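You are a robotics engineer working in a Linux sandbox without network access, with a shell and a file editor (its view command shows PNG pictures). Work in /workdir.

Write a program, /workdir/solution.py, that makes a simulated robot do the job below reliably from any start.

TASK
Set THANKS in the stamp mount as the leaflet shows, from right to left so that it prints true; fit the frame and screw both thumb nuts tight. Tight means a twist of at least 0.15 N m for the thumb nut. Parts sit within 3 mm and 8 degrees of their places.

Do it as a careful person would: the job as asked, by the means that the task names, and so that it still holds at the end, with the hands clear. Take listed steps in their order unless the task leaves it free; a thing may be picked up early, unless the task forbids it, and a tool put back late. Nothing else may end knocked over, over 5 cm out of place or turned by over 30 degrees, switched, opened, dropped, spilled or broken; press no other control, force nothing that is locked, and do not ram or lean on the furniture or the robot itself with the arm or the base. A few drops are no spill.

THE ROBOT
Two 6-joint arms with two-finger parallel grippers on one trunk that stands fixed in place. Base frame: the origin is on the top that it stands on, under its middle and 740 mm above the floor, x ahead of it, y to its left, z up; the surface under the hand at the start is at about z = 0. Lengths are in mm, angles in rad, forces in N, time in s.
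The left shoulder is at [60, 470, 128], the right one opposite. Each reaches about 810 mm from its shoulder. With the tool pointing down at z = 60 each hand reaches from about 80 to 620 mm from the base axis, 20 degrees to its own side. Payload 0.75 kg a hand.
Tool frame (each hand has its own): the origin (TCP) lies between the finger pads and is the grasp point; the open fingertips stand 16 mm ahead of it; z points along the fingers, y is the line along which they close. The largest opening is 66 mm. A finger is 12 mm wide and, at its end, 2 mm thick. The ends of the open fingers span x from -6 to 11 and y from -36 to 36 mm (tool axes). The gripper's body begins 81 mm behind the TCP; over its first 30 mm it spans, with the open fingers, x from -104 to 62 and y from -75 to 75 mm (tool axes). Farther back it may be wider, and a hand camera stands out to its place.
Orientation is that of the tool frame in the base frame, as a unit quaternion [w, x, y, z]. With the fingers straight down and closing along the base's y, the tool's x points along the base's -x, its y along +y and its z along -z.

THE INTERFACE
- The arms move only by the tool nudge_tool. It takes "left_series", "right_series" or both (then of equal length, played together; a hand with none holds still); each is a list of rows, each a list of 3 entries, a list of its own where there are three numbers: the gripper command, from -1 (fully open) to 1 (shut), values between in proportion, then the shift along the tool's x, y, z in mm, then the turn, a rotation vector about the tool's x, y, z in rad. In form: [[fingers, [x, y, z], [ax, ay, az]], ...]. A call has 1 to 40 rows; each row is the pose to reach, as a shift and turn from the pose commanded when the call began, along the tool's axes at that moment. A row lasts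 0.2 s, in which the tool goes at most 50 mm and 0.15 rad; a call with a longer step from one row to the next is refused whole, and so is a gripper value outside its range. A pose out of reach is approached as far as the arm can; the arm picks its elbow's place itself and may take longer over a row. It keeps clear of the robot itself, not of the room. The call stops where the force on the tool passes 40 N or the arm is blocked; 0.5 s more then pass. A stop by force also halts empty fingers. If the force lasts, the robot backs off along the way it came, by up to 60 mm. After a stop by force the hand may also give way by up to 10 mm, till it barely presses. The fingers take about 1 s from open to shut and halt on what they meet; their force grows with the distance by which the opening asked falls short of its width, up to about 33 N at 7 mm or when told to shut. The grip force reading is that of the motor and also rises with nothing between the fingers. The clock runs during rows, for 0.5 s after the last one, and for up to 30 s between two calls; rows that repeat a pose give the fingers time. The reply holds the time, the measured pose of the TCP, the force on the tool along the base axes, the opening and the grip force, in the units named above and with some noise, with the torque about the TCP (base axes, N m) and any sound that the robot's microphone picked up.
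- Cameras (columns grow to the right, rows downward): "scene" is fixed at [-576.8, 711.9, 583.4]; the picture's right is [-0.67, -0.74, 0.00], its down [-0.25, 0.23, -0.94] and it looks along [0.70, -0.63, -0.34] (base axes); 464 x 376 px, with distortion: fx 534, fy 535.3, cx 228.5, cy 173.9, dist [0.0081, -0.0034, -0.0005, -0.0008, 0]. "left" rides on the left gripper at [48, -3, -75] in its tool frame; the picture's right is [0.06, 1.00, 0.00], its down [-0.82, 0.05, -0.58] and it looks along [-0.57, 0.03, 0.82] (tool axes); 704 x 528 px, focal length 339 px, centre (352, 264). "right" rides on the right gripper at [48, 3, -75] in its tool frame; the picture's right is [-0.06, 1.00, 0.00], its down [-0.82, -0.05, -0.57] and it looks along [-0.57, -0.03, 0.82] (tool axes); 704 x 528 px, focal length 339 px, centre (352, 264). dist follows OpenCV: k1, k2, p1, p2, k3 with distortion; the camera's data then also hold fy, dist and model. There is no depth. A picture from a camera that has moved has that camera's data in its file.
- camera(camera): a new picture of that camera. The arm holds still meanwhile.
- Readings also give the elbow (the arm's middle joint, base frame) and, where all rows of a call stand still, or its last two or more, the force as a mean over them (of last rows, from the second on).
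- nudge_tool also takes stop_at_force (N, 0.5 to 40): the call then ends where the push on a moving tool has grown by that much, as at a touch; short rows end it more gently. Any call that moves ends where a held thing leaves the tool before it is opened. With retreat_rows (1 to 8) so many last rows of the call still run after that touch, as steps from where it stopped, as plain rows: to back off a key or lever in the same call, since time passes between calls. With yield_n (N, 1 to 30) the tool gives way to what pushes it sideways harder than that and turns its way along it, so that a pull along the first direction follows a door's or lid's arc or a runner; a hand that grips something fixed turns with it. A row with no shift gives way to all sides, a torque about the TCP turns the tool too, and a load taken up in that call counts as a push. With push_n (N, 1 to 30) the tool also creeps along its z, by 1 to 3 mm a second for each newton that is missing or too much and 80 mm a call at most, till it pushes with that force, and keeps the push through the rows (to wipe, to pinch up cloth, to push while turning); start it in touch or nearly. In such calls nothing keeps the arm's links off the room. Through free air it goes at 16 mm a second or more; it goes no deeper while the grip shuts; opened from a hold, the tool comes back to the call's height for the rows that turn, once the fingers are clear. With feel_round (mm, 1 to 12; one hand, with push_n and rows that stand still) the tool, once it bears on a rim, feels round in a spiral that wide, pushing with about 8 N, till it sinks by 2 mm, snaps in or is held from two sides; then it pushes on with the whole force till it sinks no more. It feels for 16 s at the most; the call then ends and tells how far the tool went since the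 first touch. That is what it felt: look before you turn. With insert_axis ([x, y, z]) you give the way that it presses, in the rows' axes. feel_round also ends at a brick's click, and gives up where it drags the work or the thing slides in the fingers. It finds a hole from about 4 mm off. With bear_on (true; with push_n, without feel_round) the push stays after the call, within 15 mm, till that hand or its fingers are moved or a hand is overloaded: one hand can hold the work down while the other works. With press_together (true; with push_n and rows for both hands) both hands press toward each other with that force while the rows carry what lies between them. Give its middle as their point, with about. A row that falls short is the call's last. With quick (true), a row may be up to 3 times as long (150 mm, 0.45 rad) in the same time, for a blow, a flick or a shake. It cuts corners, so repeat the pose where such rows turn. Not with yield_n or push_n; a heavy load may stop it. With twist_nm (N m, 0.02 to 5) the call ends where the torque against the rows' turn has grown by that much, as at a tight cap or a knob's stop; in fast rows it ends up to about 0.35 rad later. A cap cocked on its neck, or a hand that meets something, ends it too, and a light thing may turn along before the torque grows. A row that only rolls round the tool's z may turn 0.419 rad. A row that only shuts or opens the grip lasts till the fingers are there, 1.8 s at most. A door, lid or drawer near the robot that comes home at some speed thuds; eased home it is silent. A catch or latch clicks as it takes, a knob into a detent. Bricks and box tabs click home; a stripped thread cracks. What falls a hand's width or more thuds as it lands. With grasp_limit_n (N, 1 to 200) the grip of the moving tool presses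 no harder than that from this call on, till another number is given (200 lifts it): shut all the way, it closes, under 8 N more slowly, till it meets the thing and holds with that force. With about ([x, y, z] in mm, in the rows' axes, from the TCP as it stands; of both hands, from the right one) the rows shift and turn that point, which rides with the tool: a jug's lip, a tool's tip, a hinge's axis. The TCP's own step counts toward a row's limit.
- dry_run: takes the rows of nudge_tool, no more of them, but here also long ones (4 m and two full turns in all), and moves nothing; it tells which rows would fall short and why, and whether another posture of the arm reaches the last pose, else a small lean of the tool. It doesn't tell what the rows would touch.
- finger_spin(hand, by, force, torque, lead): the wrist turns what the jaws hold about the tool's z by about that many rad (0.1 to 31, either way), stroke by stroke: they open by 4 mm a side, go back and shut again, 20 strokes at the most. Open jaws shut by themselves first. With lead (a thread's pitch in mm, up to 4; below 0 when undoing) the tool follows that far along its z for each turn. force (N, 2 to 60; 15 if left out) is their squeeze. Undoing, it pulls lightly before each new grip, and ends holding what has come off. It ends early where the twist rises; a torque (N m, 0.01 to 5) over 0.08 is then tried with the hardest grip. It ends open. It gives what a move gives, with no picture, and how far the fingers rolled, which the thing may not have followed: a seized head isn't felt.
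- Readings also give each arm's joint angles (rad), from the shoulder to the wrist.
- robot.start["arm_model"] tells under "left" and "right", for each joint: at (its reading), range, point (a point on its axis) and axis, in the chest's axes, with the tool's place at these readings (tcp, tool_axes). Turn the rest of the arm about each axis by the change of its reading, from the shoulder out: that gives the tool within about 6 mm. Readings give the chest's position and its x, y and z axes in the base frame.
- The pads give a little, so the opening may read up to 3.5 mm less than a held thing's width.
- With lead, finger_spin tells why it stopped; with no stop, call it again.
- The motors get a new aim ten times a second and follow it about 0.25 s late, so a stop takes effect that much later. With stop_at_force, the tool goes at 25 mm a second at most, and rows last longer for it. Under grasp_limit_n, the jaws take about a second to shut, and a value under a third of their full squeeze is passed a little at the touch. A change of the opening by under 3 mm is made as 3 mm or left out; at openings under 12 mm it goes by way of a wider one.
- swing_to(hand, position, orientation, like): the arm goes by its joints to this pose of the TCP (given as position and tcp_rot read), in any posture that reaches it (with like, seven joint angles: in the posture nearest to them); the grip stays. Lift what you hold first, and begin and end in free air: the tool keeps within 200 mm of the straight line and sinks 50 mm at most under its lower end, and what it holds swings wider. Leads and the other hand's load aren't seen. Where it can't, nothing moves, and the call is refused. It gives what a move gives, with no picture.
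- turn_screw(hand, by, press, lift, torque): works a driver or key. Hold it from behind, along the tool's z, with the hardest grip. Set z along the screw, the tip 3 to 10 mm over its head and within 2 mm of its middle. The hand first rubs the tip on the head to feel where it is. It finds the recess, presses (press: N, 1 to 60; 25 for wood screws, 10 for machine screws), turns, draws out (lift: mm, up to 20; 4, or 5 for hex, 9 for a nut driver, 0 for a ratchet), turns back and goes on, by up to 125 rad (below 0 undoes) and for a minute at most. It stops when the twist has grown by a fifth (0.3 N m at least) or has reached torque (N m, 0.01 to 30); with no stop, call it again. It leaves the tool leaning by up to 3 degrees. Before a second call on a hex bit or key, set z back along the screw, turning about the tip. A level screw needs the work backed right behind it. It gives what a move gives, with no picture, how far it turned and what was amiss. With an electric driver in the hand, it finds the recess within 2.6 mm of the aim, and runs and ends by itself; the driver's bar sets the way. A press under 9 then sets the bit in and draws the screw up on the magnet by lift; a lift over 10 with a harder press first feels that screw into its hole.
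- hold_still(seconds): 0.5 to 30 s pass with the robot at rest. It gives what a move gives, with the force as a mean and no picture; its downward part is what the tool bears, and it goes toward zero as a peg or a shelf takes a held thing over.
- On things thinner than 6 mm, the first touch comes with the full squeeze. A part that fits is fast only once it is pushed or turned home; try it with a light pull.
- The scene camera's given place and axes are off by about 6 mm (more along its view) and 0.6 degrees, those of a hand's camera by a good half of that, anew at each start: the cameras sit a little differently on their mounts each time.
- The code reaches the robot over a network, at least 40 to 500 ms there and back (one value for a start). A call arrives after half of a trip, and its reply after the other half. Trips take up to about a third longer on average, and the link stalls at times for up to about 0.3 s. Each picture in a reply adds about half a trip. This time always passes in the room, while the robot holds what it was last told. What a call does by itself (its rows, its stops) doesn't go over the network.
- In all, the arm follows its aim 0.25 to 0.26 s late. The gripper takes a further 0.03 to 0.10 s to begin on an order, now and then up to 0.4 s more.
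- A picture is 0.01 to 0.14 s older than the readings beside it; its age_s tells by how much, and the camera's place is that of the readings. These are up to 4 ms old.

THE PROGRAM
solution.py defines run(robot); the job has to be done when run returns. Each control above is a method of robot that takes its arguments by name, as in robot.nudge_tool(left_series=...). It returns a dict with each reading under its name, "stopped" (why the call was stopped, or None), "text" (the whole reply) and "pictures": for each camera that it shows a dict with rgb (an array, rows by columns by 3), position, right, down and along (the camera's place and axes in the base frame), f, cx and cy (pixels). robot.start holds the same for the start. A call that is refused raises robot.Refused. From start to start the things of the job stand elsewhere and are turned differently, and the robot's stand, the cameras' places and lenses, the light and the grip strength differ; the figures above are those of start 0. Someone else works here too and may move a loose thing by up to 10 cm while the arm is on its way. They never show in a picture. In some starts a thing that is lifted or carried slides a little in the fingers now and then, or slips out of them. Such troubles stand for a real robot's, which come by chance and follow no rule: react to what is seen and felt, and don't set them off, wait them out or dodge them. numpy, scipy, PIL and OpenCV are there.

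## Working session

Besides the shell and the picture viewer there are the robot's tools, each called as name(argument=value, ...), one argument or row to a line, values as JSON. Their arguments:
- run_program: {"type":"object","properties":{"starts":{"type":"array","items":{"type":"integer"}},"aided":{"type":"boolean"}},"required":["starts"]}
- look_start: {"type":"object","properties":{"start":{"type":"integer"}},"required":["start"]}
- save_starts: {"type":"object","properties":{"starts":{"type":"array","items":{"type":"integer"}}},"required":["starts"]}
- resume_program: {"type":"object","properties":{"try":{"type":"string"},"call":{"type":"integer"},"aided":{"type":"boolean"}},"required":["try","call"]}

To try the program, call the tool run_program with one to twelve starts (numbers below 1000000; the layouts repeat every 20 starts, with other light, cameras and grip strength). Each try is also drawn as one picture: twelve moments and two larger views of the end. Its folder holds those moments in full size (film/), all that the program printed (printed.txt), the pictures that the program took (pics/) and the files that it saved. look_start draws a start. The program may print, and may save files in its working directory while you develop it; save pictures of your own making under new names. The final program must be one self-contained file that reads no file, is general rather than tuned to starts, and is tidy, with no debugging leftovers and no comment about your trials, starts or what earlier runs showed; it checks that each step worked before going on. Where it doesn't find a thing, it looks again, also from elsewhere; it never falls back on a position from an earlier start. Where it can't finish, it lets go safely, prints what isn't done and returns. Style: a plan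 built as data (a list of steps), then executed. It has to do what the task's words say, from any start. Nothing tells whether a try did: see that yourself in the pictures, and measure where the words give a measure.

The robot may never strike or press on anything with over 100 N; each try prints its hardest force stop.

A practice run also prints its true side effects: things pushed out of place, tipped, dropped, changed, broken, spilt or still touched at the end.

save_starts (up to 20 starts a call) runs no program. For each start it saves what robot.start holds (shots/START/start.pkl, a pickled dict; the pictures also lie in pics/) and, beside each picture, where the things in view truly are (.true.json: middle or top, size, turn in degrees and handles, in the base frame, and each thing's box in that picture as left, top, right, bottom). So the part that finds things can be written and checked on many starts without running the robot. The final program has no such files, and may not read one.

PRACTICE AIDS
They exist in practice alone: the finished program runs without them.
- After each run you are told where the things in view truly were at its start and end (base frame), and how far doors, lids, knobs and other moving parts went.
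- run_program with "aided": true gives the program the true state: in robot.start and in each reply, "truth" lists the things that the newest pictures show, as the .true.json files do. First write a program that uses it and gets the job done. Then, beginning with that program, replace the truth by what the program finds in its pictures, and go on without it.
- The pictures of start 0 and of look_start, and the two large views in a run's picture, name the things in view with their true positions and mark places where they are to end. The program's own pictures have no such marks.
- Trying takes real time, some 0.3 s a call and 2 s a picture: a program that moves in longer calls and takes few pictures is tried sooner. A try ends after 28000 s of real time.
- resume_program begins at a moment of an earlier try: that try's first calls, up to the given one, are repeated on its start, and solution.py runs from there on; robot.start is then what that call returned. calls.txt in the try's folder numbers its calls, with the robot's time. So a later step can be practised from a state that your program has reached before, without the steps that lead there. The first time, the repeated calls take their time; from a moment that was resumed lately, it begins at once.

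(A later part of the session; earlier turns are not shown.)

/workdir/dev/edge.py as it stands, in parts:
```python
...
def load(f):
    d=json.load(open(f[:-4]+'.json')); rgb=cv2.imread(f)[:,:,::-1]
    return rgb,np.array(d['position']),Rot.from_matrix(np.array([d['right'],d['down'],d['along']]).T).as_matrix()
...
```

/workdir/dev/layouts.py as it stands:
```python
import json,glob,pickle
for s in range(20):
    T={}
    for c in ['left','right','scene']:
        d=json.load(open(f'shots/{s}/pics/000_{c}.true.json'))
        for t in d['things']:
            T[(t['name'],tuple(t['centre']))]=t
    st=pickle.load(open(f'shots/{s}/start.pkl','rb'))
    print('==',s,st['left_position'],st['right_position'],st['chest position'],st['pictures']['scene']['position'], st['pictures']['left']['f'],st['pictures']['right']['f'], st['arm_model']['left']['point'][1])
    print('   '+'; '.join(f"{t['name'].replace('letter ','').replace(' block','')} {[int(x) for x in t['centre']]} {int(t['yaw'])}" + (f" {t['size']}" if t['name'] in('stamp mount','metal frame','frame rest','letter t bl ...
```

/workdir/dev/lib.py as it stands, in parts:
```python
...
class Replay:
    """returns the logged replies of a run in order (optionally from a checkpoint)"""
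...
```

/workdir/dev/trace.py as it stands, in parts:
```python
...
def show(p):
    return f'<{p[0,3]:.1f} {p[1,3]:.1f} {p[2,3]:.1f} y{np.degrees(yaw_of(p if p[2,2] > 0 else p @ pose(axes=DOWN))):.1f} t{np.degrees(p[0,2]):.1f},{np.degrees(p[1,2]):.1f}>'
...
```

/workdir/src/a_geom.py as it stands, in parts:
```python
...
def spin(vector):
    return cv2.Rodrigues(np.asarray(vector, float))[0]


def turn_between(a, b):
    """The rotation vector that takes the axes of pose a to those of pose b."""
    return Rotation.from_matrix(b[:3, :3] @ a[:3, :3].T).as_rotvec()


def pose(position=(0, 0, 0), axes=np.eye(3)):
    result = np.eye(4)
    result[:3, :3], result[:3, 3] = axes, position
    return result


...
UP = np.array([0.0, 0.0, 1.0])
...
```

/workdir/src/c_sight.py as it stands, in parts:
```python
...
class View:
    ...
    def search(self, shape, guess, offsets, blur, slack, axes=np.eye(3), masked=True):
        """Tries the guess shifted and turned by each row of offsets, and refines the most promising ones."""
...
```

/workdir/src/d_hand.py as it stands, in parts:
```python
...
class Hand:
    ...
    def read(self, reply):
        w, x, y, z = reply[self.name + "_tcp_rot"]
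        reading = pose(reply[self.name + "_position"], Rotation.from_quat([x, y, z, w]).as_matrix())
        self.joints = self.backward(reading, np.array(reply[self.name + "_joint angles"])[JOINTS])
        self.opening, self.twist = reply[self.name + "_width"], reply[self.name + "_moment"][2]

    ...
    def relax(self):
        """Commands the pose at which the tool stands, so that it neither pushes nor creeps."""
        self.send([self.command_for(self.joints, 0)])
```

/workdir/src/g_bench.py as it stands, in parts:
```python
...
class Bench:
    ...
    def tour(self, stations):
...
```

```bash
cd /workdir; sed -n '/STEP 7/,$p' runs/018_start7/notes.txt | grep -v "^    [a-z]\|^  File\|^Trace\|fitted [THANKS] \|^    [~^]" | cut -c1-175 | head -40; echo; sed -n '/STEP 8/,$p' runs/018_start13/notes.txt | grep -v "^    [a-z]\|^  File\|^Trace\|fitted [THANKS] \|^    [~^]" | sed "s/'264,84,6.71.0'//" | cut -c1-175 | tail -22
```

```text
[180 p40 289s] ==== STEP 7 fit frame
[180 p40 289s] approach frame right 0.00 <204.3 -53.5 27.8 y68.3 t0.0,0.1> direct
[184 p41 297s] spot frame <201.7 -57.4 11.6 y-21.7 t-0.1,0.1> 210 1.00 ['200,-55,14/-112/0']
[187 p41 302s] take frame (1.0 -0.6 0.8 | 0.0 -0.0 -0.1) 41.10 28.80
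[191 p42 307s] held frame (0.5 0.1 0.3 | 0.0 -2.4 0.0) 183 0.92 <337.8 -71.8 57.4 y-0.0 t-2.5,0.1> ['336,-70,59/-90/0'] 41.10
[191 p42 307s] mount (-1.0 -1.1 0.3 | -0.2 -0.0 -0.0) 305 0.97
[193 p43 310s] held frame (0.0 -0.0 0.1 | -0.0 -0.1 -0.0) 182 0.91 <337.6 -72.8 49.2 y-0.1 t-0.6,0.2> ['336,-71,51/-90/2'] 41.10
[193 p43 310s] mount (-0.8 -1.3 0.2 | -0.3 -0.0 -0.1) 297 0.95
[194 p43 312s]   lower (0.9 -0.9 18.6 | 0.1 0.0 0.2) [-0.9, -1.1, 1.4] ['336,-71,47/-90/3']
[195 p43 313s]   lower (0.6 -1.4 15.1 | -0.1 0.0 0.2) [1.4, 2.2, 3.6] ['336,-72,43/-90/3']
[196 p43 315s]   lower (0.6 -1.2 11.1 | -0.1 0.0 0.2) [1.5, 2.2, 2.4] ['336,-72,39/-90/3']
[197 p43 316s]   lower (0.1 -1.5 6.3 | -0.0 0.0 0.1) [-1.6, -0.2, 2.3] ['335,-72,34/-90/3']
[198 p43 318s]   lower (0.6 -1.0 2.7 | -0.0 0.0 0.1) [1.6, 1.7, 3.2] ['336,-71,31/-90/3']
[199 p43 319s]   lower (0.8 -0.8 2.2 | 0.0 -0.0 0.1) [-0.3, 0.0, 9.9] ['336,-71,30/-90/3']
[200 p44 319s] held frame (-0.7 -7.2 4.7 | 0.2 -1.3 0.0) 145 0.78 <336.9 -80.6 32.9 y-0.0 t-1.6,0.1> ['336,-71,30/-90/3'] 40.90
[202 p45 321s] held frame (0.7 7.1 -4.8 | -1.0 2.8 0.1) 182 0.91 <337.8 -70.1 39.5 y0.1 t2.8,2.1> ['337,-68,41/-90/5'] 41.10
[202 p45 321s] mount (-0.3 1.3 0.3 | -0.4 0.0 -0.1) 291 0.85
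[203 p45 324s]   lower (0.2 -1.4 9.2 | -0.1 0.2 0.2) [9.8, 11.7, -1.6] ['336,-69,37/-90/1']
[204 p45 325s]   lower (0.0 -0.9 5.4 | -0.2 -0.0 0.0) [2.1, 2.3, 2.3] ['336,-69,33/-90/1']
[205 p45 326s]   lower (-0.2 -1.0 1.6 | -0.2 0.1 0.0) [0.8, 0.3, 7.0] ['335,-69,30/-90/1']
[206 p45 328s]   lower (0.6 0.0 1.4 | 0.1 -0.3 -0.0) [1.3, 2.4, 12.7] ['336,-68,30/-90/1']
[207 p46 328s] held frame (0.0 -0.3 -0.1 | 0.4 0.8 0.1) 163 0.82 <337.8 -70.5 27.7 y0.0 t0.5,-0.1> ['336,-68,30/-90/1'] 40.90
[207 p46 328s] mount (0.0 1.1 0.4 | -0.4 -0.4 0.1) 326 0.79
[207 p46 328s] seen (0.3 0.1 1.7 | 0.4 0.5 0.1) ([1.3, 2.4, 12.7], [-0.36, -0.02, -0.01]) ['336,-68,30/-90/1']
[210 p47 332s] mount (0.4 1.7 0.2 | -0.1 -0.4 0.0) 499 0.85
[210 p47 332s]    fitted frame <0.0 0.4 25.6 y-0.0 t-0.0,0.1> 126 0.96 ['336,-68,28/-90/0']
[210 p47 332s] ==== STEP 8 fit first nut
[210 p47 332s] approach first nut right 0.00 <332.2 -270.7 20.4 y-0.0 t0.0,-0.0> direct
[213 p48 338s] spot first nut <327.6 -271.1 0.4 y-0.0 t0.1,0.0> 62 0.70 0.67 ['466,-10,6/138/0', '326,-269,6/19/0']
[216 p48 342s] take first nut (-0.4 -0.2 0.1 | 0.1 -0.1 -0.2) 24.40 29.10
[220 p49 349s] held first nut (-0.3 -0.1 -1.9 | 0.0 0.2 -0.0) 71 0.97 <337.6 20.2 62.5 y90.1 t-0.2,0.3> ['466,-10,6/138/0', '336,22,68/107/0'] 24.40
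[220 p49 349s] mount (0.3 2.1 0.3 | -0.0 -0.2 -0.0) 126 0.80
[222 p50 352s] held first nut (0.1 0.0 -0.3 | -0.0 0.1 -0.0) 67 0.92 <338.1 21.5 41.7 y89.9 t-0.3,0.4> ['466,-10,6/138/0', '336,23,48/106/0'] 24.40
[222 p50 352s] mount (0.1 1.4 0.1 | -0.1 -0.1 0.0) 109 0.80
[223 p50 354s]   lower (-1.1 -0.3 -0.1 | 0.1 0.4 -0.2) [7.2, 12.6, 10.4] ['466,-10,6/138/0', '336,23,41/106/0']
[224 p50 362s] stroke 3.02 <338.9 17.2 57.1 y-83.8 t-0.4,0.0> 24.30 ([-0.5, -0.4, 7.0], [0.02, -0.01, 0.08]) <0.0 92.0 34.5 y90.0 t0.0,0.0> ['466,-10,6/138/0', '336,23,41/-68/
[230 p50 376s] grip (0.0 -0.3 0.9 | 0.1 0.0 -0.1) ['466,-10,6/138/0', '336,23,41/-68/0'] ['336,-69,20/-90/0']
[232 p50 387s] stroke 5.17 <338.8 17.8 53.2 y-84.1 t-0.2,0.2> 24.40 ([2.7, 5.9, 3.5], [0.25, -0.16, 0.0]) <0.0 92.0 33.7 y90.0 t0.0,0.0> ['466,-10,6/138/0', '336,23,40/-7/0'] 
[238 p50 402s] settle off (-0.3 0.2 2.8 | -0.1 -0.0 0.1)
[240 p50 405s] grip (-0.5 0.5 0.1 | -0.1 0.2 0.1) ['466,-10,6/138/0', '336,23,40/-7/0'] ['336,-69,20/-90/0']

[357 p54 668s] stroke 0.08 <327.1 18.2 52.2 y-152.4 t0.4,0.8> 24.80 ([3.0, 5.5, 3.1], [0.1, 0.09, -0.2]) <0.0 92.0 29.7 y90.0 t0.0,0.0> [, '334,22,35/-174/0'] ['335,-70,20/-90
[358 p54 669s] tighten 0.11 24.80 [, '335,22,35/-173/0'] ['335,-70,20/-90/0']
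[359 p54 670s] tighten 0.09 24.50 [, '335,22,35/-173/0'] ['335,-70,20/-90/0']
[360 p54 671s] tighten 0.10 24.50 [, '335,21,35/-173/0'] ['335,-71,20/-90/0']
[361 p54 672s] tighten 0.18 24.50 [, '335,21,35/-174/0'] ['335,-71,20/-90/0']
[362 p54 672s] tighten 0.21 24.20 [, '336,21,35/-174/0'] ['335,-71,20/-90/0']
[363 p54 673s] tighten 0.24 24.50 [, '336,21,35/-175/0'] ['335,-71,20/-91/0']
[364 p54 674s] tighten 0.26 24.50 [, '336,21,35/-176/0'] ['335,-71,20/-91/0']
[365 p54 675s] tighten 0.25 24.50 [, '336,21,35/-177/0'] ['335,-71,20/-91/0']
[366 p54 675s] tighten 0.29 24.50 [, '336,21,35/-178/0'] ['335,-71,20/-91/0']
[370 p54 681s] settle off (2.7 -0.4 -15.4 | 0.6 1.5 -1.3)
[372 p54 685s] settle off (1.0 0.3 -9.0 | 0.5 1.2 -1.5)
[374 p54 688s] settle off (0.3 -0.6 -6.4 | 0.5 1.2 -1.4)
[376 p54 690s] settle off (-0.3 -0.3 -3.9 | 0.5 1.2 -1.6)
[378 p54 693s] settle off (0.3 -1.5 -5.7 | 0.7 1.2 -1.4)
[378 p54 693s] grip (0.3 -1.5 -5.7 | 0.7 1.2 -1.4) [, '336,22,35/-178/0'] ['335,-70,20/-90/0']
[379 p54 694s] Traceback (most recent call last):
          ~~~~~~~~~~~^^^^^^^^^^^^^^^^^^^^^^^^^
    {"frame": self.set_frame, "nut": self.set_nut}.get(kind_of(name), self.set_block)(load, move.seat)
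<run_path>.Trouble: the grasp on first nut missed

[379 p54 694s] END cpu 44.14
```

```bash
cd /workdir; sed -n '/STEP 8/,$p' runs/018_start7/notes.txt | grep -v "^    [a-z]\|^  File\|^Trace\|fitted [THANKS] \|^    [~^]" | sed "s/'466,-10,6.138.0', //; s/<0.0 92.0/</; s/y90.0 t0.0,0.0//" | cut -c1-185 | tail -n +14 | grep -v REPLY | head -48; echo; sed -n '/STEP 8/,$p' runs/018_start13/notes.txt | grep "tighten\|stroke" | sed "s/'264,84,6.71.0', //; s/<0.0 92.0/</; s/y90.0 t0.0,0.0//" | awk '/stroke/{print "\n" $0} /tighten/{printf "%s/%s/%s ", $5,$6,$7}' | cut -c1-330 | tail -14
```

```text
[240 p50 405s] grip (-0.5 0.5 0.1 | -0.1 0.2 0.1) ['336,23,40/-7/0'] ['336,-69,20/-90/0']
[242 p50 416s] stroke 5.17 <338.6 16.8 50.1 y-84.1 t-0.2,-0.6> 24.40 ([3.2, 5.2, 10.9], [-0.17, 0.06, 0.05]) < 32.8 > ['336,23,39/54/0'] ['336,-69,20/-90/0']
[248 p50 430s] grip (0.9 1.4 1.8 | 0.1 0.0 0.0) ['336,23,39/54/0'] ['336,-69,20/-90/0']
[250 p50 442s] stroke 5.18 <338.5 18.4 49.7 y-84.3 t-0.2,0.4> 24.40 ([8.0, 14.3, 10.7], [-0.26, 0.09, 0.05]) < 32.0 > ['336,23,38/115/0'] ['336,-69,20/-90/0']
[256 p50 457s] grip (-0.5 0.7 1.5 | -0.1 -0.0 -0.0) ['336,23,38/115/0'] ['336,-69,20/-90/0']
[258 p50 466s] stroke 5.18 <338.6 18.6 59.7 y-84.4 t0.1,0.9> 24.40 ([7.0, 12.9, 5.6], [-0.22, 0.2, 0.1]) < 31.2 > ['336,25,47/173/3'] ['335,-66,25/-91/3']
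[264 p50 480s] settle off (0.4 -0.7 -3.4 | 0.3 0.3 -0.1)
[266 p50 483s] settle off (0.8 -0.0 -3.5 | 0.3 0.7 -0.2)
[268 p50 485s] settle off (0.2 -0.4 -3.5 | 0.4 0.4 -0.4)
[270 p50 488s] settle off (1.1 0.8 -3.8 | 0.2 0.4 -0.1)
[272 p50 491s] settle off (0.1 -0.4 -3.7 | 0.2 0.6 -0.2)
[272 p50 491s] grip (0.1 -0.4 -3.7 | 0.2 0.6 -0.2) ['336,25,47/172/3'] ['335,-66,25/-91/3']
[274 p50 501s] stroke 3.29 <341.7 23.3 55.1 y23.8 t0.4,1.0> 24.40 ([-3.2, -6.4, -2.7], [0.31, -0.15, -0.09]) < 30.7 > ['336,24,46/-20/3'] ['336,-67,25/-90/3']
[275 p50 502s] tighten 0.10 24.40 ['336,24,46/-20/3'] ['335,-67,25/-90/3']
[276 p50 503s] tighten 0.21 24.40 ['335,24,46/-22/3'] ['335,-67,25/-90/3']
[277 p50 504s] tighten 0.20 24.40 ['336,24,46/-24/3'] ['335,-67,25/-90/3']
[278 p50 504s] tighten 0.18 24.40 ['336,24,46/-26/3'] ['335,-67,25/-90/3']
[279 p50 505s] tighten 0.19 24.40 ['336,24,46/-28/3'] ['335,-67,25/-90/3']
[280 p50 506s] tighten 0.19 24.40 ['336,24,46/-30/3'] ['335,-67,25/-90/3']
[281 p50 507s] tighten 0.19 24.40 ['336,24,46/-32/3'] ['335,-67,25/-90/3']
[282 p50 507s] tighten 0.19 24.40 ['336,24,46/-34/3'] ['335,-67,25/-90/3']
[283 p50 508s] tighten 0.22 24.40 ['336,25,46/-36/3'] ['335,-67,25/-91/3']
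[284 p50 509s] tighten 0.20 24.40 ['336,25,46/-38/3'] ['335,-67,25/-91/3']
[285 p50 510s] tighten 0.15 24.40 ['336,25,46/-41/3'] ['335,-66,25/-91/3']
[290 p50 521s] settle off (1.7 -0.9 -12.8 | 0.7 1.6 -0.5)
[292 p50 524s] settle off (1.5 -0.4 -11.8 | 0.5 1.4 -0.1)
[294 p50 528s] settle off (0.9 -0.9 -7.2 | 0.7 1.3 -0.3)
[296 p50 530s] settle off (0.1 -0.2 -4.3 | 0.5 1.1 -0.3)
[298 p50 533s] settle off (0.7 -1.2 -6.7 | 0.7 1.3 -0.3)
[298 p50 533s] grip (0.7 -1.2 -6.7 | 0.7 1.3 -0.3) ['336,26,46/-40/3'] ['335,-65,25/-90/3']
[300 p50 544s] stroke 5.18 <338.5 19.1 55.8 y-84.3 t0.4,1.2> 24.30 ([4.6, 7.0, 8.4], [0.07, -0.07, 0.03]) < 29.8 > ['336,25,45/21/3'] ['335,-66,25/-90/3']
[306 p50 558s] settle off (1.6 -1.3 -12.2 | 0.4 1.2 -0.4)
[308 p50 561s] settle off (1.2 0.0 -6.9 | 0.5 1.1 -0.2)
[310 p50 564s] settle off (1.6 0.1 -8.1 | 0.4 1.2 -0.2)
[312 p50 567s] settle off (0.6 -0.7 -5.1 | 0.5 1.1 -0.4)
[314 p50 570s] settle off (0.5 -1.1 -5.1 | 0.5 1.0 -0.3)
[314 p50 570s] grip (0.5 -1.1 -5.1 | 0.5 1.0 -0.3) ['336,27,46/21/3'] ['335,-65,25/-90/3']
[316 p50 578s] stroke 2.56 <338.6 25.1 55.4 y66.1 t0.5,1.4> 24.40 ([-4.0, -6.5, -2.9], [0.17, -0.14, -0.06]) < 29.7 > ['335,23,45/-127/3'] ['334,-68,26/-90/3']
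[317 p50 579s] tighten 0.09 24.40 ['335,23,45/-128/3'] ['334,-68,26/-90/3']
[318 p50 580s] tighten 0.10 24.40 ['335,23,45/-130/3'] ['334,-68,26/-90/3']
[319 p50 580s] tighten 0.08 24.40 ['334,23,45/-132/3'] ['334,-68,26/-90/3']
[320 p50 581s] tighten 0.06 24.40 ['334,23,45/-134/3'] ['334,-68,26/-90/3']
[321 p50 582s] tighten 0.13 24.40 ['334,23,45/-136/3'] ['334,-68,26/-90/3']
[322 p50 583s] tighten 0.15 24.40 ['334,23,45/-138/3'] ['334,-68,26/-90/3']
[323 p50 583s] tighten 0.11 24.40 ['334,23,45/-140/3'] ['334,-68,26/-90/3']
[324 p50 584s] tighten 0.16 24.40 ['334,23,45/-142/3'] ['334,-68,26/-90/3']
[325 p50 585s] tighten 0.14 24.40 ['334,23,45/-144/3'] ['334,-68,26/-90/3']
[326 p50 586s] tighten 0.14 24.40 ['334,23,45/-146/3'] ['334,-68,26/-90/3']

[286 p54 502s] stroke 5.17 <333.3 17.2 52.1 y-85.5 t-0.0,0.3> 24.50 ([1.9, 5.4, 8.9], [0.16, -0.05, 0.05]) < 31.8 > ['335,23,38/-158/0'] ['335,-69,20/-90/0']

[298 p54 537s] stroke 5.17 <333.2 17.2 49.9 y-85.5 t-0.3,0.0> 24.50 ([8.1, 15.4, 11.9], [-0.32, 0.13, 0.06]) < 31.0 > ['335,23,37/-98/0'] ['335,-69,20/-90/0']

[306 p54 566s] stroke 5.18 <333.0 16.6 47.2 y-85.9 t-0.1,-0.2> 24.50 ([7.8, 14.5, 11.2], [-0.28, 0.19, 0.06]) < 30.1 > ['335,23,37/-39/0'] ['334,-69,20/-90/0']

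[314 p54 595s] stroke 5.17 <333.0 17.7 49.8 y-85.4 t0.1,-0.2> 24.50 ([4.8, 6.4, 11.0], [-0.01, -0.06, 0.07]) < 29.7 > ['335,23,36/21/0'] ['334,-69,20/-90/0']

[322 p54 620s] stroke 3.36 <337.1 22.1 48.2 y18.8 t0.6,0.2> 24.50 ([2.2, 5.0, 0.4], [-0.3, 0.05, -0.22]) < 29.7 > ['334,21,35/-176/0'] ['334,-71,20/-90/0']
0.18/24.50/['334,21,35/-176/0'] 0.25/24.50/['334,21,35/-177/0'] 0.30/24.50/['334,21,35/-179/0'] 
[340 p54 647s] stroke 0.31 <329.3 20.5 54.7 y-165.6 t0.9,1.2> 24.50 ([0.9, 1.1, 1.8], [0.01, -0.08, -0.05]) < 29.7 > ['334,22,35/-179/0'] ['334,-70,20/-90/0']
0.16/24.50/['334,22,35/-179/0'] 0.22/24.50/['334,21,35/-179/0'] 0.20/24.50/['334,21,35/-179/0'] 0.18/24.80/['334,21,35/-179/0'] 0.09/24.80/['334,21,35/-179/0'] 
[357 p54 668s] stroke 0.08 <327.1 18.2 52.2 y-152.4 t0.4,0.8> 24.80 ([3.0, 5.5, 3.1], [0.1, 0.09, -0.2]) < 29.7 > ['334,22,35/-174/0'] ['335,-70,20/-90/0']
0.11/24.80/['335,22,35/-173/0'] 0.09/24.50/['335,22,35/-173/0'] 0.10/24.50/['335,21,35/-173/0'] 0.18/24.50/['335,21,35/-174/0'] 0.21/24.20/['336,21,35/-174/0'] 0.24/24.50/['336,21,35/-175/0'] 0.26/24.50/['336,21,35/-176/0'] 0.25/24.50/['336,21,35/-177/0'] 0.29/24.50/['336,21,35/-178/0'] 
```

```bash
cd /workdir; cat > dev/aim.py <<'EOF'
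"""aim.py RUN from to : commanded vs read pose"""
exec(open('/workdir/dev/lib.py').read())
import sys
R=Replay(sys.argv[1]); a,b=int(sys.argv[2]),int(sys.argv[3]); name=sys.argv[4] if len(sys.argv)>4 else 'right'
aim=None
def P(p,q): w,x,y,z=q; return pose(p,Rotation.from_quat([x,y,z,w]).as_matrix())
for k,(m,kw,rep) in enumerate(R.log):
    if m=='swing_to' and kw['hand']==name: aim=P(kw['position'],kw['orientation'])
    elif m=='nudge_tool' and name+'_series' in kw and aim is not None:
        r=kw[name+'_series'][-1]; aim=aim@pose(r[1],spin(r[2]))
    if name+'_position' in rep:
        rd=P(rep[name+'_position'],rep[name+'_tcp_rot'])
        if rep['stopped'] and name+'_series' in kw: aim=rd
        if a<=k+R.call0<=b: print(k+R.call0,m[:5],len(kw.get(name+'_series',[])),f"{rep['time_s']:.1f}",'read',show(rd),'cmd-read',(aim[:3,3]-rd[:3,3]).round(1),np.degrees(turn_between(rd,aim)).round(1),'F',rep[name+'_ft_force'],'w',rep[name+'_width'],'STOP' if rep['stopped'] else '')
EOF
python3 dev/aim.py 18/7 241 260
```

```text
241 nudge 1 405.6 read <332.8 17.7 51.6 y-151.8 t-1.9,0.4> cmd-read [0.9 2.3 7.8] [ 0.7 -0.2  0.1] F [-8.0, -13.1, 0.0] w 24.6 
242 nudge 37 416.1 read <336.6 16.1 50.5 y-88.5 t-2.1,-0.0> cmd-read [0.1 2.1 7.3] [ 1.1 -0.5 -0.4] F [3.2, 5.2, 10.9] w 24.4 
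243 nudge 1 416.8 read <336.6 16.1 50.6 y-88.5 t-2.1,0.1> cmd-read [ 1.7  3.  17.8] [ 1.6 -1.  -0. ] F [2.9, 4.0, 1.5] w 24.4 
244 nudge 1 417.8 read <336.6 16.1 50.6 y-88.5 t-2.1,0.1> cmd-read [ 1.7  3.  17.8] [ 1.6 -1.  -0. ] F [2.2, 4.1, 0.3] w 40.4 
245 nudge 20 422.5 read <335.3 17.4 69.2 y25.5 t-1.7,0.4> cmd-read [-0.1  3.1 26. ] [ 2.6 -1.3  0.6] F [7.4, 10.2, -0.9] w 40.4 
246 nudge 20 427.1 read <333.3 18.6 68.1 y177.9 t-1.9,0.6> cmd-read [ 0.1  3.3 27.1] [ 2.6 -1.5  0.5] F [11.2, 16.8, 0.9] w 40.4 
247 nudge 6 428.9 read <332.7 19.5 67.3 y-151.6 t-1.7,0.7> cmd-read [ 0.3  2.7 27.9] [ 2.5 -1.3  0.5] F [10.8, 19.2, 1.2] w 40.4 
248 nudge 5 430.4 read <334.7 18.3 51.9 y-151.6 t-1.9,0.7> cmd-read [-0.1  1.   5.3] [ 0.5 -0.2  0. ] F [0.4, 3.1, 3.9] w 40.4 
249 nudge 1 431.6 read <334.5 18.3 51.5 y-151.6 t-2.1,0.7> cmd-read [0.1 1.  5.7] [ 0.5 -0.3  0. ] F [-0.6, 0.1, 6.3] w 24.6 
250 nudge 37 442.4 read <336.6 17.7 50.2 y-88.8 t-2.1,1.0> cmd-read [ 1.  -0.2  5.4] [ 0.2 -0.3 -0.5] F [8.0, 14.3, 10.7] w 24.4 
251 nudge 1 443.2 read <336.6 17.7 50.3 y-88.9 t-2.0,1.0> cmd-read [ 1.7  3.  17.8] [ 1.8 -0.9  0.1] F [4.7, 8.0, 2.9] w 24.4 
252 nudge 1 444.1 read <336.6 17.7 50.3 y-88.9 t-2.0,1.0> cmd-read [ 1.7  3.  17.8] [ 1.8 -0.9  0.1] F [3.5, 4.7, -0.2] w 40.5 
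253 nudge 20 448.9 read <336.5 19.9 74.7 y25.5 t-1.2,1.4> cmd-read [ 0.   2.7 24.5] [ 2.4 -1.3  0.4] F [9.4, 15.5, 0.9] w 40.5 
254 nudge 20 453.7 read <333.7 20.0 66.3 y178.2 t-1.8,0.5> cmd-read [0.2 1.7 8.7] [ 1.  -0.5  0.2] F [2.3, 4.7, 2.2] w 40.5 
255 nudge 6 455.5 read <333.7 19.8 65.7 y-151.3 t-1.7,0.3> cmd-read [-0.2  2.   9.3] [ 1.1 -0.5  0.1] F [-7.5, -12.7, -1.8] w 40.5 
256 nudge 5 457.1 read <333.1 18.1 51.4 y-151.6 t-1.9,0.5> cmd-read [ 2.8  3.4 29.1] [ 2.8 -1.3 -0.5] F [10.7, 19.7, 0.9] w 40.5 
257 nudge 1 458.2 read <333.0 18.2 51.5 y-151.8 t-1.8,0.6> cmd-read [ 2.9  3.3 29. ] [ 2.7 -1.3 -0.3] F [9.9, 17.0, -0.6] w 24.8 
258 nudge 37 466.2 read <336.6 17.9 60.2 y-88.9 t-1.8,1.4> cmd-read [ 2.3  1.9 18.7] [ 1.8 -1.2 -0.6] F [7.0, 12.9, 5.6] w 24.4 
259 nudge 1 467.0 read <336.6 17.9 60.3 y-89.0 t-1.8,1.4> cmd-read [ 1.6  2.7 17.7] [ 1.7 -1.   0.2] F [0.1, 0.3, -1.5] w 24.4 
260 nudge 1 467.9 read <336.6 17.9 60.3 y-89.0 t-1.7,1.5> cmd-read [ 1.6  2.7 17.7] [ 1.7 -1.   0.2] F [1.0, 1.8, 0.3] w 40.4 
```

```bash
cd /workdir; python3 dev/layouts.py | cut -c1-330 | head -24; ls shots/10 shots/10/pics
```

```text
== 0 [336.6, 111.7, 216.0] [312.4, -167.4, 256.6] [0.1, 0.1, 128.1] [-576.8  711.9  583.4] 339.0 339.0 [60.0, 470.0, 0.0]
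   t [159, -1, 14] 92 [19.0, 30.0, 28.0]; h [392, 15, 14] 175; a [437, 14, 14] 64; n [452, -166, 14] 43; k [319, 167, 14] 24; s [248, 73, 14] -71; metal frame [237, -70, 14] -90 [212.0, 42.0, 4.0]; thumb nut [433, -49, 6] 167 [26.0, 26.0, 11.0]; thumb nut [398, -317, 6] -98 [26.0, 26.0, 11.0]; o [439, 60, 14] -94; stamp mount [3
== 1 [331.8, 124.8, 216.1] [325.7, -139.0, 216.5] [-0.2, 0.3, 127.9] [-325.5  442.9  482.5] 339.0 339.0 [60.0, 470.0, 0.0]
   t [387, -154, 14] -12 [19.0, 30.0, 28.0]; h [97, -214, 14] -45; a [414, -37, 14] -71; n [251, -335, 14] -157; k [378, 164, 14] -23; s [86, 2, 14] -49; metal frame [185, -86, 14] -88 [212.0, 42.0, 4.0]; thumb nut [164, 128, 6] 116 [26.0, 26.0, 11.0]; thumb nut [195, 67, 6] -17 [26.0, 26.0, 11.0]; o [389, 60, 14] -94; u [385, -
== 2 [336.3, 112.1, 216.9] [337.6, -105.1, 216.1] [0.1, 0.0, 128.2] [-237.6  570.2  450.2] 339.0 339.0 [60.0, 470.0, 0.0]
   t [405, 144, 14] 99 [19.0, 30.0, 28.0]; h [502, -311, 14] 65; a [164, 9, 14] 142; n [368, -383, 14] -108; k [392, 64, 14] 54; s [397, 203, 14] 45; metal frame [241, -117, 14] -90 [212.0, 42.0, 4.0]; thumb nut [155, 70, 6] 95 [26.0, 26.0, 11.0]; thumb nut [427, -10, 6] 83 [26.0, 26.0, 11.0]; stamp mount [335, -70, 20] -90 [216
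== 3 [351.1, 48.6, 215.3] [299.6, -188.1, 276.3] [-0.0, 0.1, 128.0] [124.7 684.7 403.8] 339.0 339.0 [60.0, 470.0, 0.0]
   t [249, 147, 14] 49 [19.0, 30.0, 28.0]; h [286, -309, 14] 45; a [443, -146, 14] -134; n [387, -350, 14] 82; k [394, 3, 14] 159; s [237, -225, 14] -171; metal frame [237, -70, 14] -90 [212.0, 42.0, 4.0]; thumb nut [159, 9, 6] 86 [26.0, 26.0, 11.0]; thumb nut [337, -263, 6] 27 [26.0, 26.0, 11.0]; o [439, 60, 14] -94; stamp moun
== 4 [396.9, 470.3, 282.3] [287.6, -304.3, 287.9] [-0.0, 0.1, 127.9] [-342.5 -598.6  434.2] 339.0 339.0 [60.0, 470.0, 0.0]
   t [152, -215, 14] 7 [19.0, 30.0, 28.0]; h [439, -149, 14] -151; a [419, -210, 14] -41; n [468, -50, 14] -169; k [259, -196, 14] -130; s [466, 10, 14] -140; metal frame [248, 37, 14] -97 [212.0, 42.0, 4.0]; thumb nut [279, 246, 6] 130 [26.0, 26.0, 11.0]; thumb nut [472, -258, 6] 174 [26.0, 26.0, 11.0]; red ribbon spool [442, 4
== 5 [282.4, 66.4, 274.4] [333.9, -252.8, 274.8] [-0.1, -0.0, 128.1] [-379.9  479.7  323.2] 339.0 339.0 [60.0, 470.0, 0.0]
   t [386, -220, 14] 168 [19.0, 30.0, 28.0]; h [114, -263, 14] 47; a [323, 102, 14] -115; n [380, -390, 14] -131; k [362, 173, 14] -25; s [181, -356, 14] 85; metal frame [191, -96, 14] -92 [212.0, 42.0, 4.0]; thumb nut [126, -79, 6] 127 [26.0, 26.0, 11.0]; thumb nut [266, -311, 6] 53 [26.0, 26.0, 11.0]; u [385, -146, 14] -87; o 
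== 6 [346.2, 76.2, 216.1] [289.6, -203.7, 279.5] [-0.2, 0.1, 128.0] [ 119.5 -866.5  328.5] 339.0 339.0 [60.0, 470.0, 0.0]
   t [477, -35, 14] -10 [19.0, 30.0, 28.0]; h [439, -192, 14] -152; a [182, 115, 14] 112; n [264, -263, 14] 112; k [159, 61, 14] -57; s [385, -244, 14] 102; metal frame [231, -37, 14] -89 [212.0, 42.0, 4.0]; thumb nut [175, -153, 6] -123 [26.0, 26.0, 11.0]; thumb nut [153, -213, 6] -69 [26.0, 26.0, 11.0]; o [439, 60, 14] -94; st
== 7 [343.8, 86.1, 215.3] [312.3, -167.7, 260.3] [-0.1, 0.2, 127.9] [-522.1  717.4  557.1] 339.0 339.0 [60.0, 470.0, 0.0]
   t [421, 111, 14] -15 [19.0, 30.0, 28.0]; h [404, -290, 14] -138; a [283, 106, 14] 169; n [541, -308, 14] -50; k [385, -66, 14] -2; s [405, -13, 14] 7; metal frame [200, -55, 14] -112 [212.0, 42.0, 4.0]; thumb nut [466, -10, 6] 138 [26.0, 26.0, 11.0]; thumb nut [326, -269, 6] 19 [26.0, 26.0, 11.0]; o [439, 60, 14] -94; stamp m
== 8 [396.4, 470.9, 275.8] [373.6, -467.8, 281.3] [-0.1, -0.0, 127.8] [  83.  -915.1  500.1] 339.0 339.0 [60.0, 470.0, 0.0]
   t [97, -237, 14] 42 [19.0, 30.0, 28.0]; h [477, -344, 14] 96; a [253, 62, 14] 20; n [151, -349, 14] 124; k [366, -76, 14] 159; s [282, -325, 14] -29; metal frame [176, -133, 14] -92 [212.0, 42.0, 4.0]; thumb nut [75, -76, 6] 138 [26.0, 26.0, 11.0]; thumb nut [398, -346, 6] 121 [26.0, 26.0, 11.0]; blue ribbon spool [392, 490, 
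== 9 [330.4, 127.5, 216.4] [321.4, -149.5, 273.2] [0.1, 0.0, 128.0] [-225.   534.4  413.2] 339.0 339.0 [60.0, 470.0, 0.0]
   t [459, -189, 14] 70 [19.0, 30.0, 28.0]; h [272, -288, 14] 91; a [404, 193, 14] -16; n [367, -288, 14] 12; k [382, 115, 14] 125; s [410, -323, 14] -153; metal frame [236, -74, 14] -93 [212.0, 42.0, 4.0]; thumb nut [295, 106, 6] 61 [26.0, 26.0, 11.0]; thumb nut [115, -184, 6] 156 [26.0, 26.0, 11.0]; o [439, 60, 14] -94; stamp 
== 10 [396.8, 470.8, 292.0] [315.5, -317.5, 296.7] [-0.0, -0.2, 128.0] [ 148.  -844.9  422.7] 339.0 339.0 [60.0, 470.0, 0.0]
   t [253, -362, 14] -126 [19.0, 30.0, 28.0]; h [396, -100, 14] 3; a [223, 152, 14] 112; n [340, -277, 14] 98; k [115, 12, 14] 20; metal frame [214, -85, 14] -93 [212.0, 42.0, 4.0]; thumb nut [376, 200, 6] -165 [26.0, 26.0, 11.0]; thumb nut [265, -259, 6] 41 [26.0, 26.0, 11.0]; red ribbon spool [442, 488, 42] 0 tilt90; yellow ri
== 11 [352.6, 37.4, 215.2] [340.1, -321.8, 247.5] [-0.2, 0.1, 127.9] [-206.7  515.1  480.4] 339.0 339.0 [60.0, 470.0, 0.0]
   t [428, -280, 14] -159 [19.0, 30.0, 28.0]; h [479, -259, 14] 71; a [272, 106, 14] -71; n [416, -39, 14] -26; k [448, -152, 14] -10; s [110, -117, 14] 25; metal frame [246, -75, 14] -92 [212.0, 42.0, 4.0]; thumb nut [471, 142, 6] 24 [26.0, 26.0, 11.0]; thumb nut [173, -280, 6] 149 [26.0, 26.0, 11.0]; o [439, 60, 14] -94; stamp
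shots/10:
pics
start.pkl

shots/10/pics:
000_left.json
000_left.png
000_left.true.json
000_right.json
000_right.png
000_right.true.json
000_scene.json
000_scene.png
000_scene.true.json
```

View /workdir/runs/018_start10/film.png

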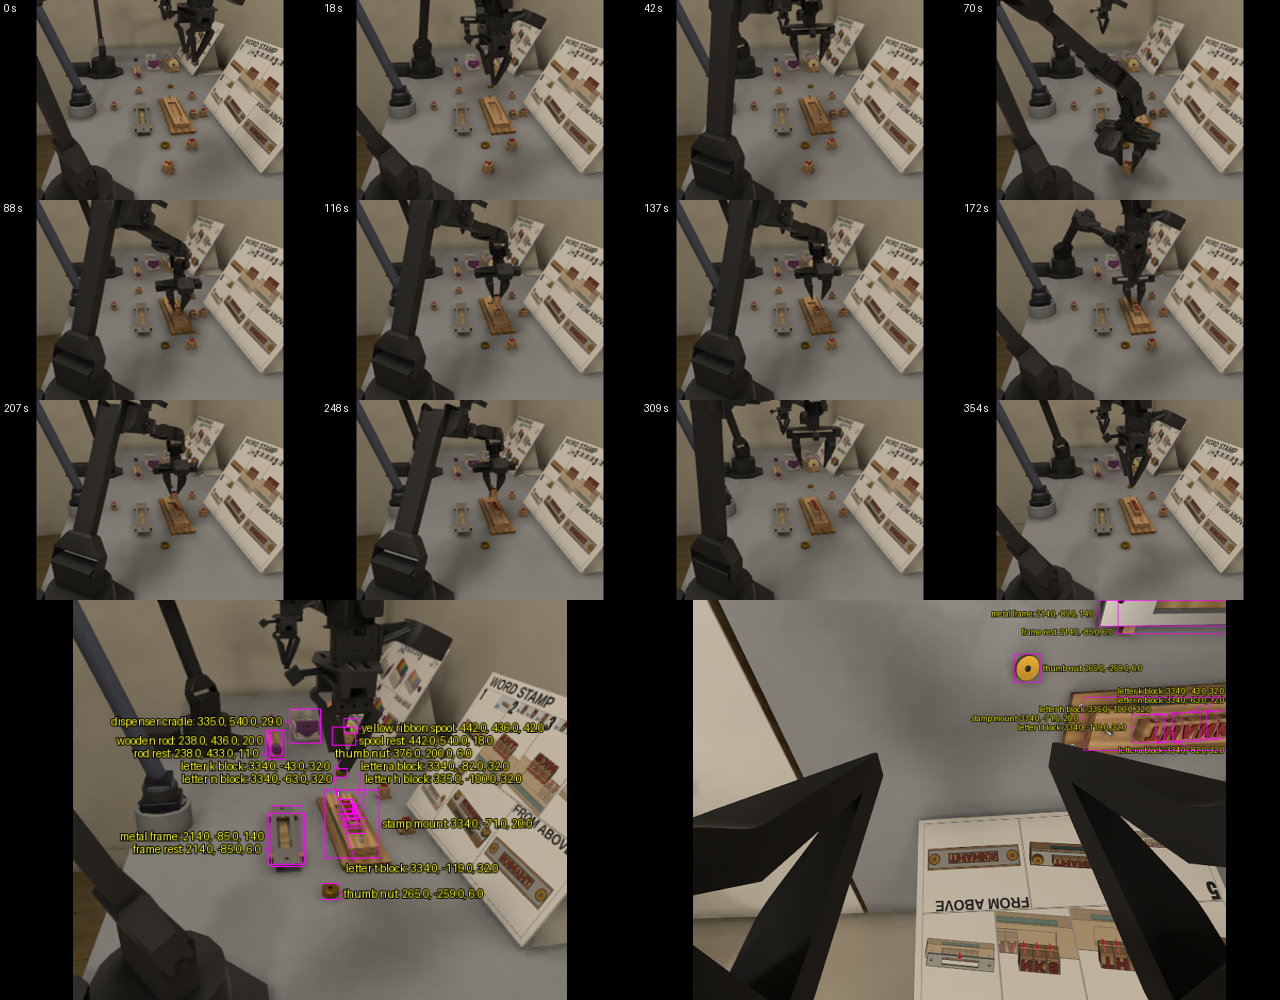

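```bash
cd /workdir; python3 - <<'EOF'
import pickle,json,glob
log,_=pickle.load(open('runs/018_start10/log.pkl','rb'))
last=None
for k,(m,kw,rep) in enumerate(log):
    for t in rep.get('truth') or []:
        if t['name'] in('letter s block','leaflet') and (t['name'],t['centre'])!=last:
            if t['name']=='letter s block' or k<40: print(k,m,kw.get('camera'),t['name'],t['centre'],t['yaw'],t.get('size'),t.get('box')); 
            last=(t['name'],t['centre'])
for s in range(20):
    names={}
    for f in glob.glob(f'shots/{s}/pics/*.true.json'):
        d=json.load(open(f)); d=d if isinstance(d,list) else d.get('things',d)
        for t in d: names.setdefault(t['name'],set()).add(tuple(t['centre']))
    miss=[c for c in 'thanks' if f'letter {c} block' not in names]
    print(s,miss,len(names.get('thumb nut',[])),'metal frame' in names,names.get('leaflet'))
EOF
```

```text
0 start None leaflet [619.0, 540.0, 133.0] -90.0 [420.0, 193.0, 265.0] None
2 nudge_tool None leaflet [571.0, -201.0, 133.0] -89.0 [420.0, 193.0, 265.0] None
10 camera left letter s block [615.0, 65.0, 14.0] 11.0 [19.0, 30.0, 28.0] None
10 camera left leaflet [571.0, -201.0, 133.0] -89.0 [420.0, 193.0, 265.0] None
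11 nudge_tool None letter s block [615.0, 65.0, 14.0] 11.0 [19.0, 30.0, 28.0] None
11 nudge_tool None leaflet [571.0, -201.0, 133.0] -89.0 [420.0, 193.0, 265.0] None
12 camera left letter s block [615.0, 65.0, 14.0] 11.0 [19.0, 30.0, 28.0] None
12 camera left leaflet [571.0, -201.0, 133.0] -89.0 [420.0, 193.0, 265.0] None
13 nudge_tool None letter s block [615.0, 65.0, 14.0] 11.0 [19.0, 30.0, 28.0] None
13 nudge_tool None leaflet [571.0, -201.0, 133.0] -89.0 [420.0, 193.0, 265.0] None
31 camera right letter s block [615.0, 65.0, 14.0] 11.0 [19.0, 30.0, 28.0] None
153 camera left letter s block [615.0, 65.0, 14.0] 11.0 [19.0, 30.0, 28.0] None
154 nudge_tool None letter s block [615.0, 65.0, 14.0] 11.0 [19.0, 30.0, 28.0] None
155 camera left letter s block [615.0, 65.0, 14.0] 11.0 [19.0, 30.0, 28.0] None
156 nudge_tool None letter s block [615.0, 65.0, 14.0] 11.0 [19.0, 30.0, 28.0] None
174 camera right letter s block [615.0, 65.0, 14.0] 11.0 [19.0, 30.0, 28.0] None
179 camera left letter s block [615.0, 65.0, 14.0] 11.0 [19.0, 30.0, 28.0] None
180 nudge_tool None letter s block [615.0, 65.0, 14.0] 11.0 [19.0, 30.0, 28.0] None
181 camera left letter s block [615.0, 65.0, 14.0] 11.0 [19.0, 30.0, 28.0] None
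182 nudge_tool None letter s block [615.0, 65.0, 14.0] 11.0 [19.0, 30.0, 28.0] None
183 camera left letter s block [615.0, 65.0, 14.0] 11.0 [19.0, 30.0, 28.0] None
184 nudge_tool None letter s block [615.0, 65.0, 14.0] 11.0 [19.0, 30.0, 28.0] None
190 camera right letter s block [615.0, 65.0, 14.0] 11.0 [19.0, 30.0, 28.0] None
191 nudge_tool None letter s block [615.0, 65.0, 14.0] 11.0 [19.0, 30.0, 28.0] None
192 camera right letter s block [615.0, 65.0, 14.0] 11.0 [19.0, 30.0, 28.0] None
193 nudge_tool None letter s block [615.0, 65.0, 14.0] 11.0 [19.0, 30.0, 28.0] None
194 camera right letter s block [615.0, 65.0, 14.0] 11.0 [19.0, 30.0, 28.0] None
195 nudge_tool None letter s block [615.0, 65.0, 14.0] 11.0 [19.0, 30.0, 28.0] None
0 [] 2 True {(616.0, -20.0, 133.0)}
1 [] 2 True {(573.0, -132.0, 133.0)}
2 [] 2 True {(584.0, 17.0, 133.0)}
3 [] 2 True {(602.0, -64.0, 133.0)}
4 [] 2 True None
5 [] 2 True {(535.0, -140.0, 133.0)}
6 [] 2 True {(613.0, -81.0, 133.0)}
7 [] 2 True {(620.0, -46.0, 133.0)}
8 [] 2 True {(569.0, 490.0, 133.0)}
9 [] 2 True {(616.0, -32.0, 133.0)}
10 ['s'] 2 True {(619.0, 540.0, 133.0)}
11 [] 2 True {(624.0, -92.0, 133.0)}
12 [] 2 True {(575.0, -215.0, 133.0)}
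13 [] 2 True {(580.0, -72.0, 133.0)}
14 [] 2 True {(601.0, -120.0, 133.0)}
15 [] 2 True {(584.0, -239.0, 133.0)}
16 [] 2 True {(631.0, -37.0, 133.0)}
17 [] 2 True None
18 [] 2 True {(612.0, -46.0, 133.0)}
19 [] 2 True {(606.0, -100.0, 133.0)}
```

look_start(
  start=30,
)

```text
time_s: 0.0
left_position: [290.5, -0.5, 215.4]
left_tcp_rot: [-0.002, 0.0, 1.0, 0.006]
left_ft_force: [-0.1, 0.7, 0.0]
left_moment: [-0.04, -0.02, -0.02]
left_width: 65.9
left_grasp_force: 0.0
left_joint angles: [1.115, 0.735, 0.0, 0.48, 0.0, 1.941, 1.115]
left_elbow: [168.1, 250.0, 310.0]
right_position: [300.1, -292.0, 322.0]
right_tcp_rot: [-0.003, 0.0, 1.0, -0.003]
right_ft_force: [0.9, 0.1, -0.5]
right_moment: [0.02, -0.07, 0.0]
right_width: 65.9
right_grasp_force: 0.1
right_joint angles: [0.637, -0.15, 0.0, 1.422, 0.0, 1.878, 0.635]
right_elbow: [70.9, -461.8, 434.1]
chest position: [0.1, 0.2, 128.0]
chest axes: [[1.0, 0.0, 0.0], [0.0, 1.0, 0.0], [0.0, 0.0, 1.0]]
pictures: runs/019_start30/pics/000_scene.png, runs/019_start30/pics/000_right.png, runs/019_start30/pics/000_left.png
```

```bash
cd /workdir; python3 - <<'EOF'
import cv2,numpy as np
a=cv2.resize(cv2.imread('runs/019_start30/pics/000_scene.png'),(650,528))
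import glob
fs=sorted(glob.glob('runs/018_start10/pics/*left.png')); print(fs[:8])
b=cv2.imread(fs[3]); c=cv2.imread(fs[5])
cv2.imwrite('/tmp/v.png',np.hstack([a,b]))
EOF
```

```text
['runs/018_start10/pics/000_left.png', 'runs/018_start10/pics/007_left.png', 'runs/018_start10/pics/010_left.png', 'runs/018_start10/pics/012_left.png', 'runs/018_start10/pics/014_left.png', 'runs/018_start10/pics/017_left.png', 'runs/018_start10/pics/101_left.png', 'runs/018_start10/pics/111_left.png']
```

View /tmp/v.png

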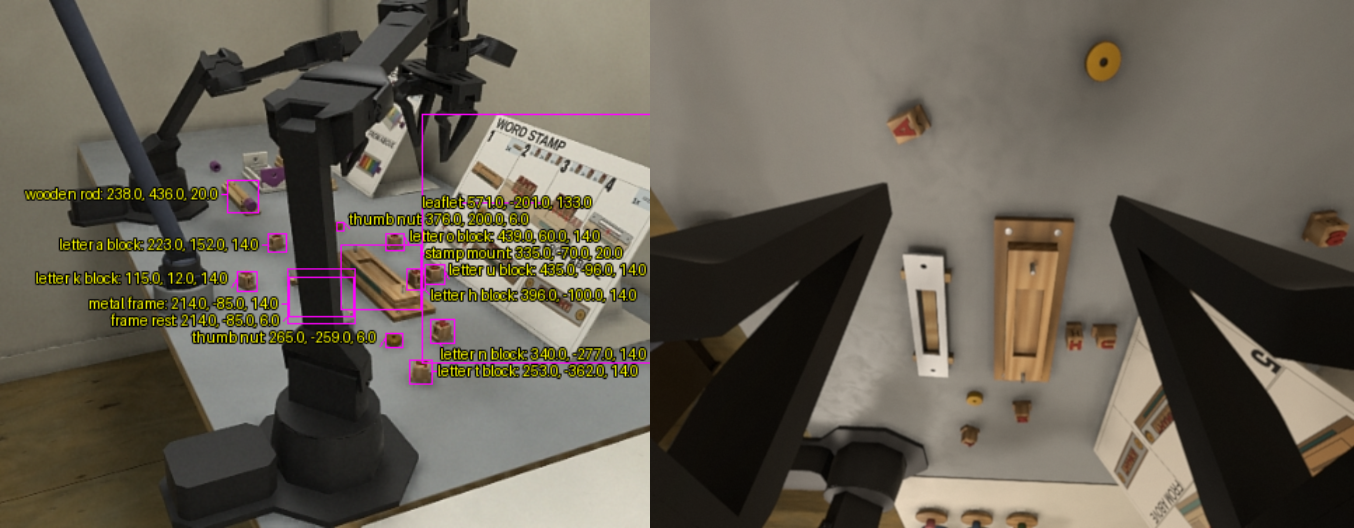

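```bash
cd /workdir
python3 - <<'EOF'
import re
for s in (3,4,5,6,8,14):
    print('==',s); out='';nut=None
    for l in open(f'runs/018_start{s}/notes.txt'):
        if 'STEP' in l and 'nut' in l: out+='\n '
        m=re.search(r'stroke (\S+) <\S+ (\S+) (\S+)',l)
        if m:
            y=float(m[2]); 
        def near(l):
            c=[(abs(int(b)-y),z,a) for x,b,z,a in re.findall(r"'(\d+),(-?\d+),(3\d|4\d)/(-?\d+)/",l)]
            return min(c)[1:]
        if m and float(m[1])<5 and int(near(l)[0])<41: out+=f'\n   S{m[1]} z{m[3]} {"/".join(near(l))}: '
        m=re.search(r'tighten (\S+)',l)
        if m: out+=f'{m[1][1:]}@{near(l)[1]} '
    print(re.sub(r'\n \n','\n',out))
EOF
```

```text
== 3

 .20@-20 .18@-22 .19@-24 .14@-26 .08@124 .08@121 .09@120 .10@118 .06@115 .13@114 .07@112 .13@-75 .18@-76 .17@-78 .19@-80 .11@-82 
   S1.09 z51.8 36/106: .25@106 .27@104 .31@102 
   S0.06 z52.1 35/102: .19@102 .16@102 .31@101 
   S3.54 z48.3 35/161: .27@161 .32@159 
   S0.05 z52.8 35/155: .21@155 .45@154 
== 4

 .11@-153 .07@-156 .08@-157 .10@-160 .10@-161 .10@-164 .08@-165 .09@-167 .09@-170 .10@-171 .06@-173 .09@-176 
   S3.99 z45.7 36/-41: .08@-42 .16@-43 .15@-45 .18@-46 .15@-47 .13@-48 .17@-49 .18@-51 .19@-53 .13@-54 
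   S4.11 z50.8 35/77: .19@77 .24@75 .26@74 .30@73 
   S0.06 z51.5 35/71: .18@71 .28@71 
   S3.29 z47.3 35/-149: .18@-149 .25@-151 .37@-153 
   S0.07 z52.4 35/-152: .14@-152 .30@-153 
== 5

   S3.08 z47.7 35/138: .16@137 .22@136 .22@134 .26@132 .25@131 .28@130 
   S0.09 z50.2 35/129: .18@129 .16@128 .22@128 .28@128 
   S3.28 z49.1 35/-158: .24@-158 .28@-158 
   S0.19 z51.8 35/-159: .20@-159 .29@-159 
== 6

   S3.61 z46.0 35/-37: .19@-38 .22@-39 .21@-41 .21@-43 .29@-45 
   S0.06 z52.8 35/-46: .23@-46 .25@-47 .31@-48 
   S3.54 z49.6 35/11: .27@11 .21@9 
   S0.05 z53.3 35/4: .23@4 .34@2 
== 8

   S3.68 z47.9 35/17: .18@16 .22@16 .31@15 
   S0.06 z52.7 35/14: .12@14 .21@14 .27@13 .35@13 
   S0.68 z48.2 35/117: .19@116 .32@115 
   S0.21 z50.4 35/112: .13@113 .18@112 .26@112 .25@111 .38@109 
== 14

   S3.65 z47.4 35/22: .28@21 
   S0.04 z53.0 35/17: .22@17 .21@16 .29@16 
   S3.30 z49.2 35/-32: .34@-32 
   S0.14 z53.1 35/-33: .22@-33 .20@-33 .29@-34 
```

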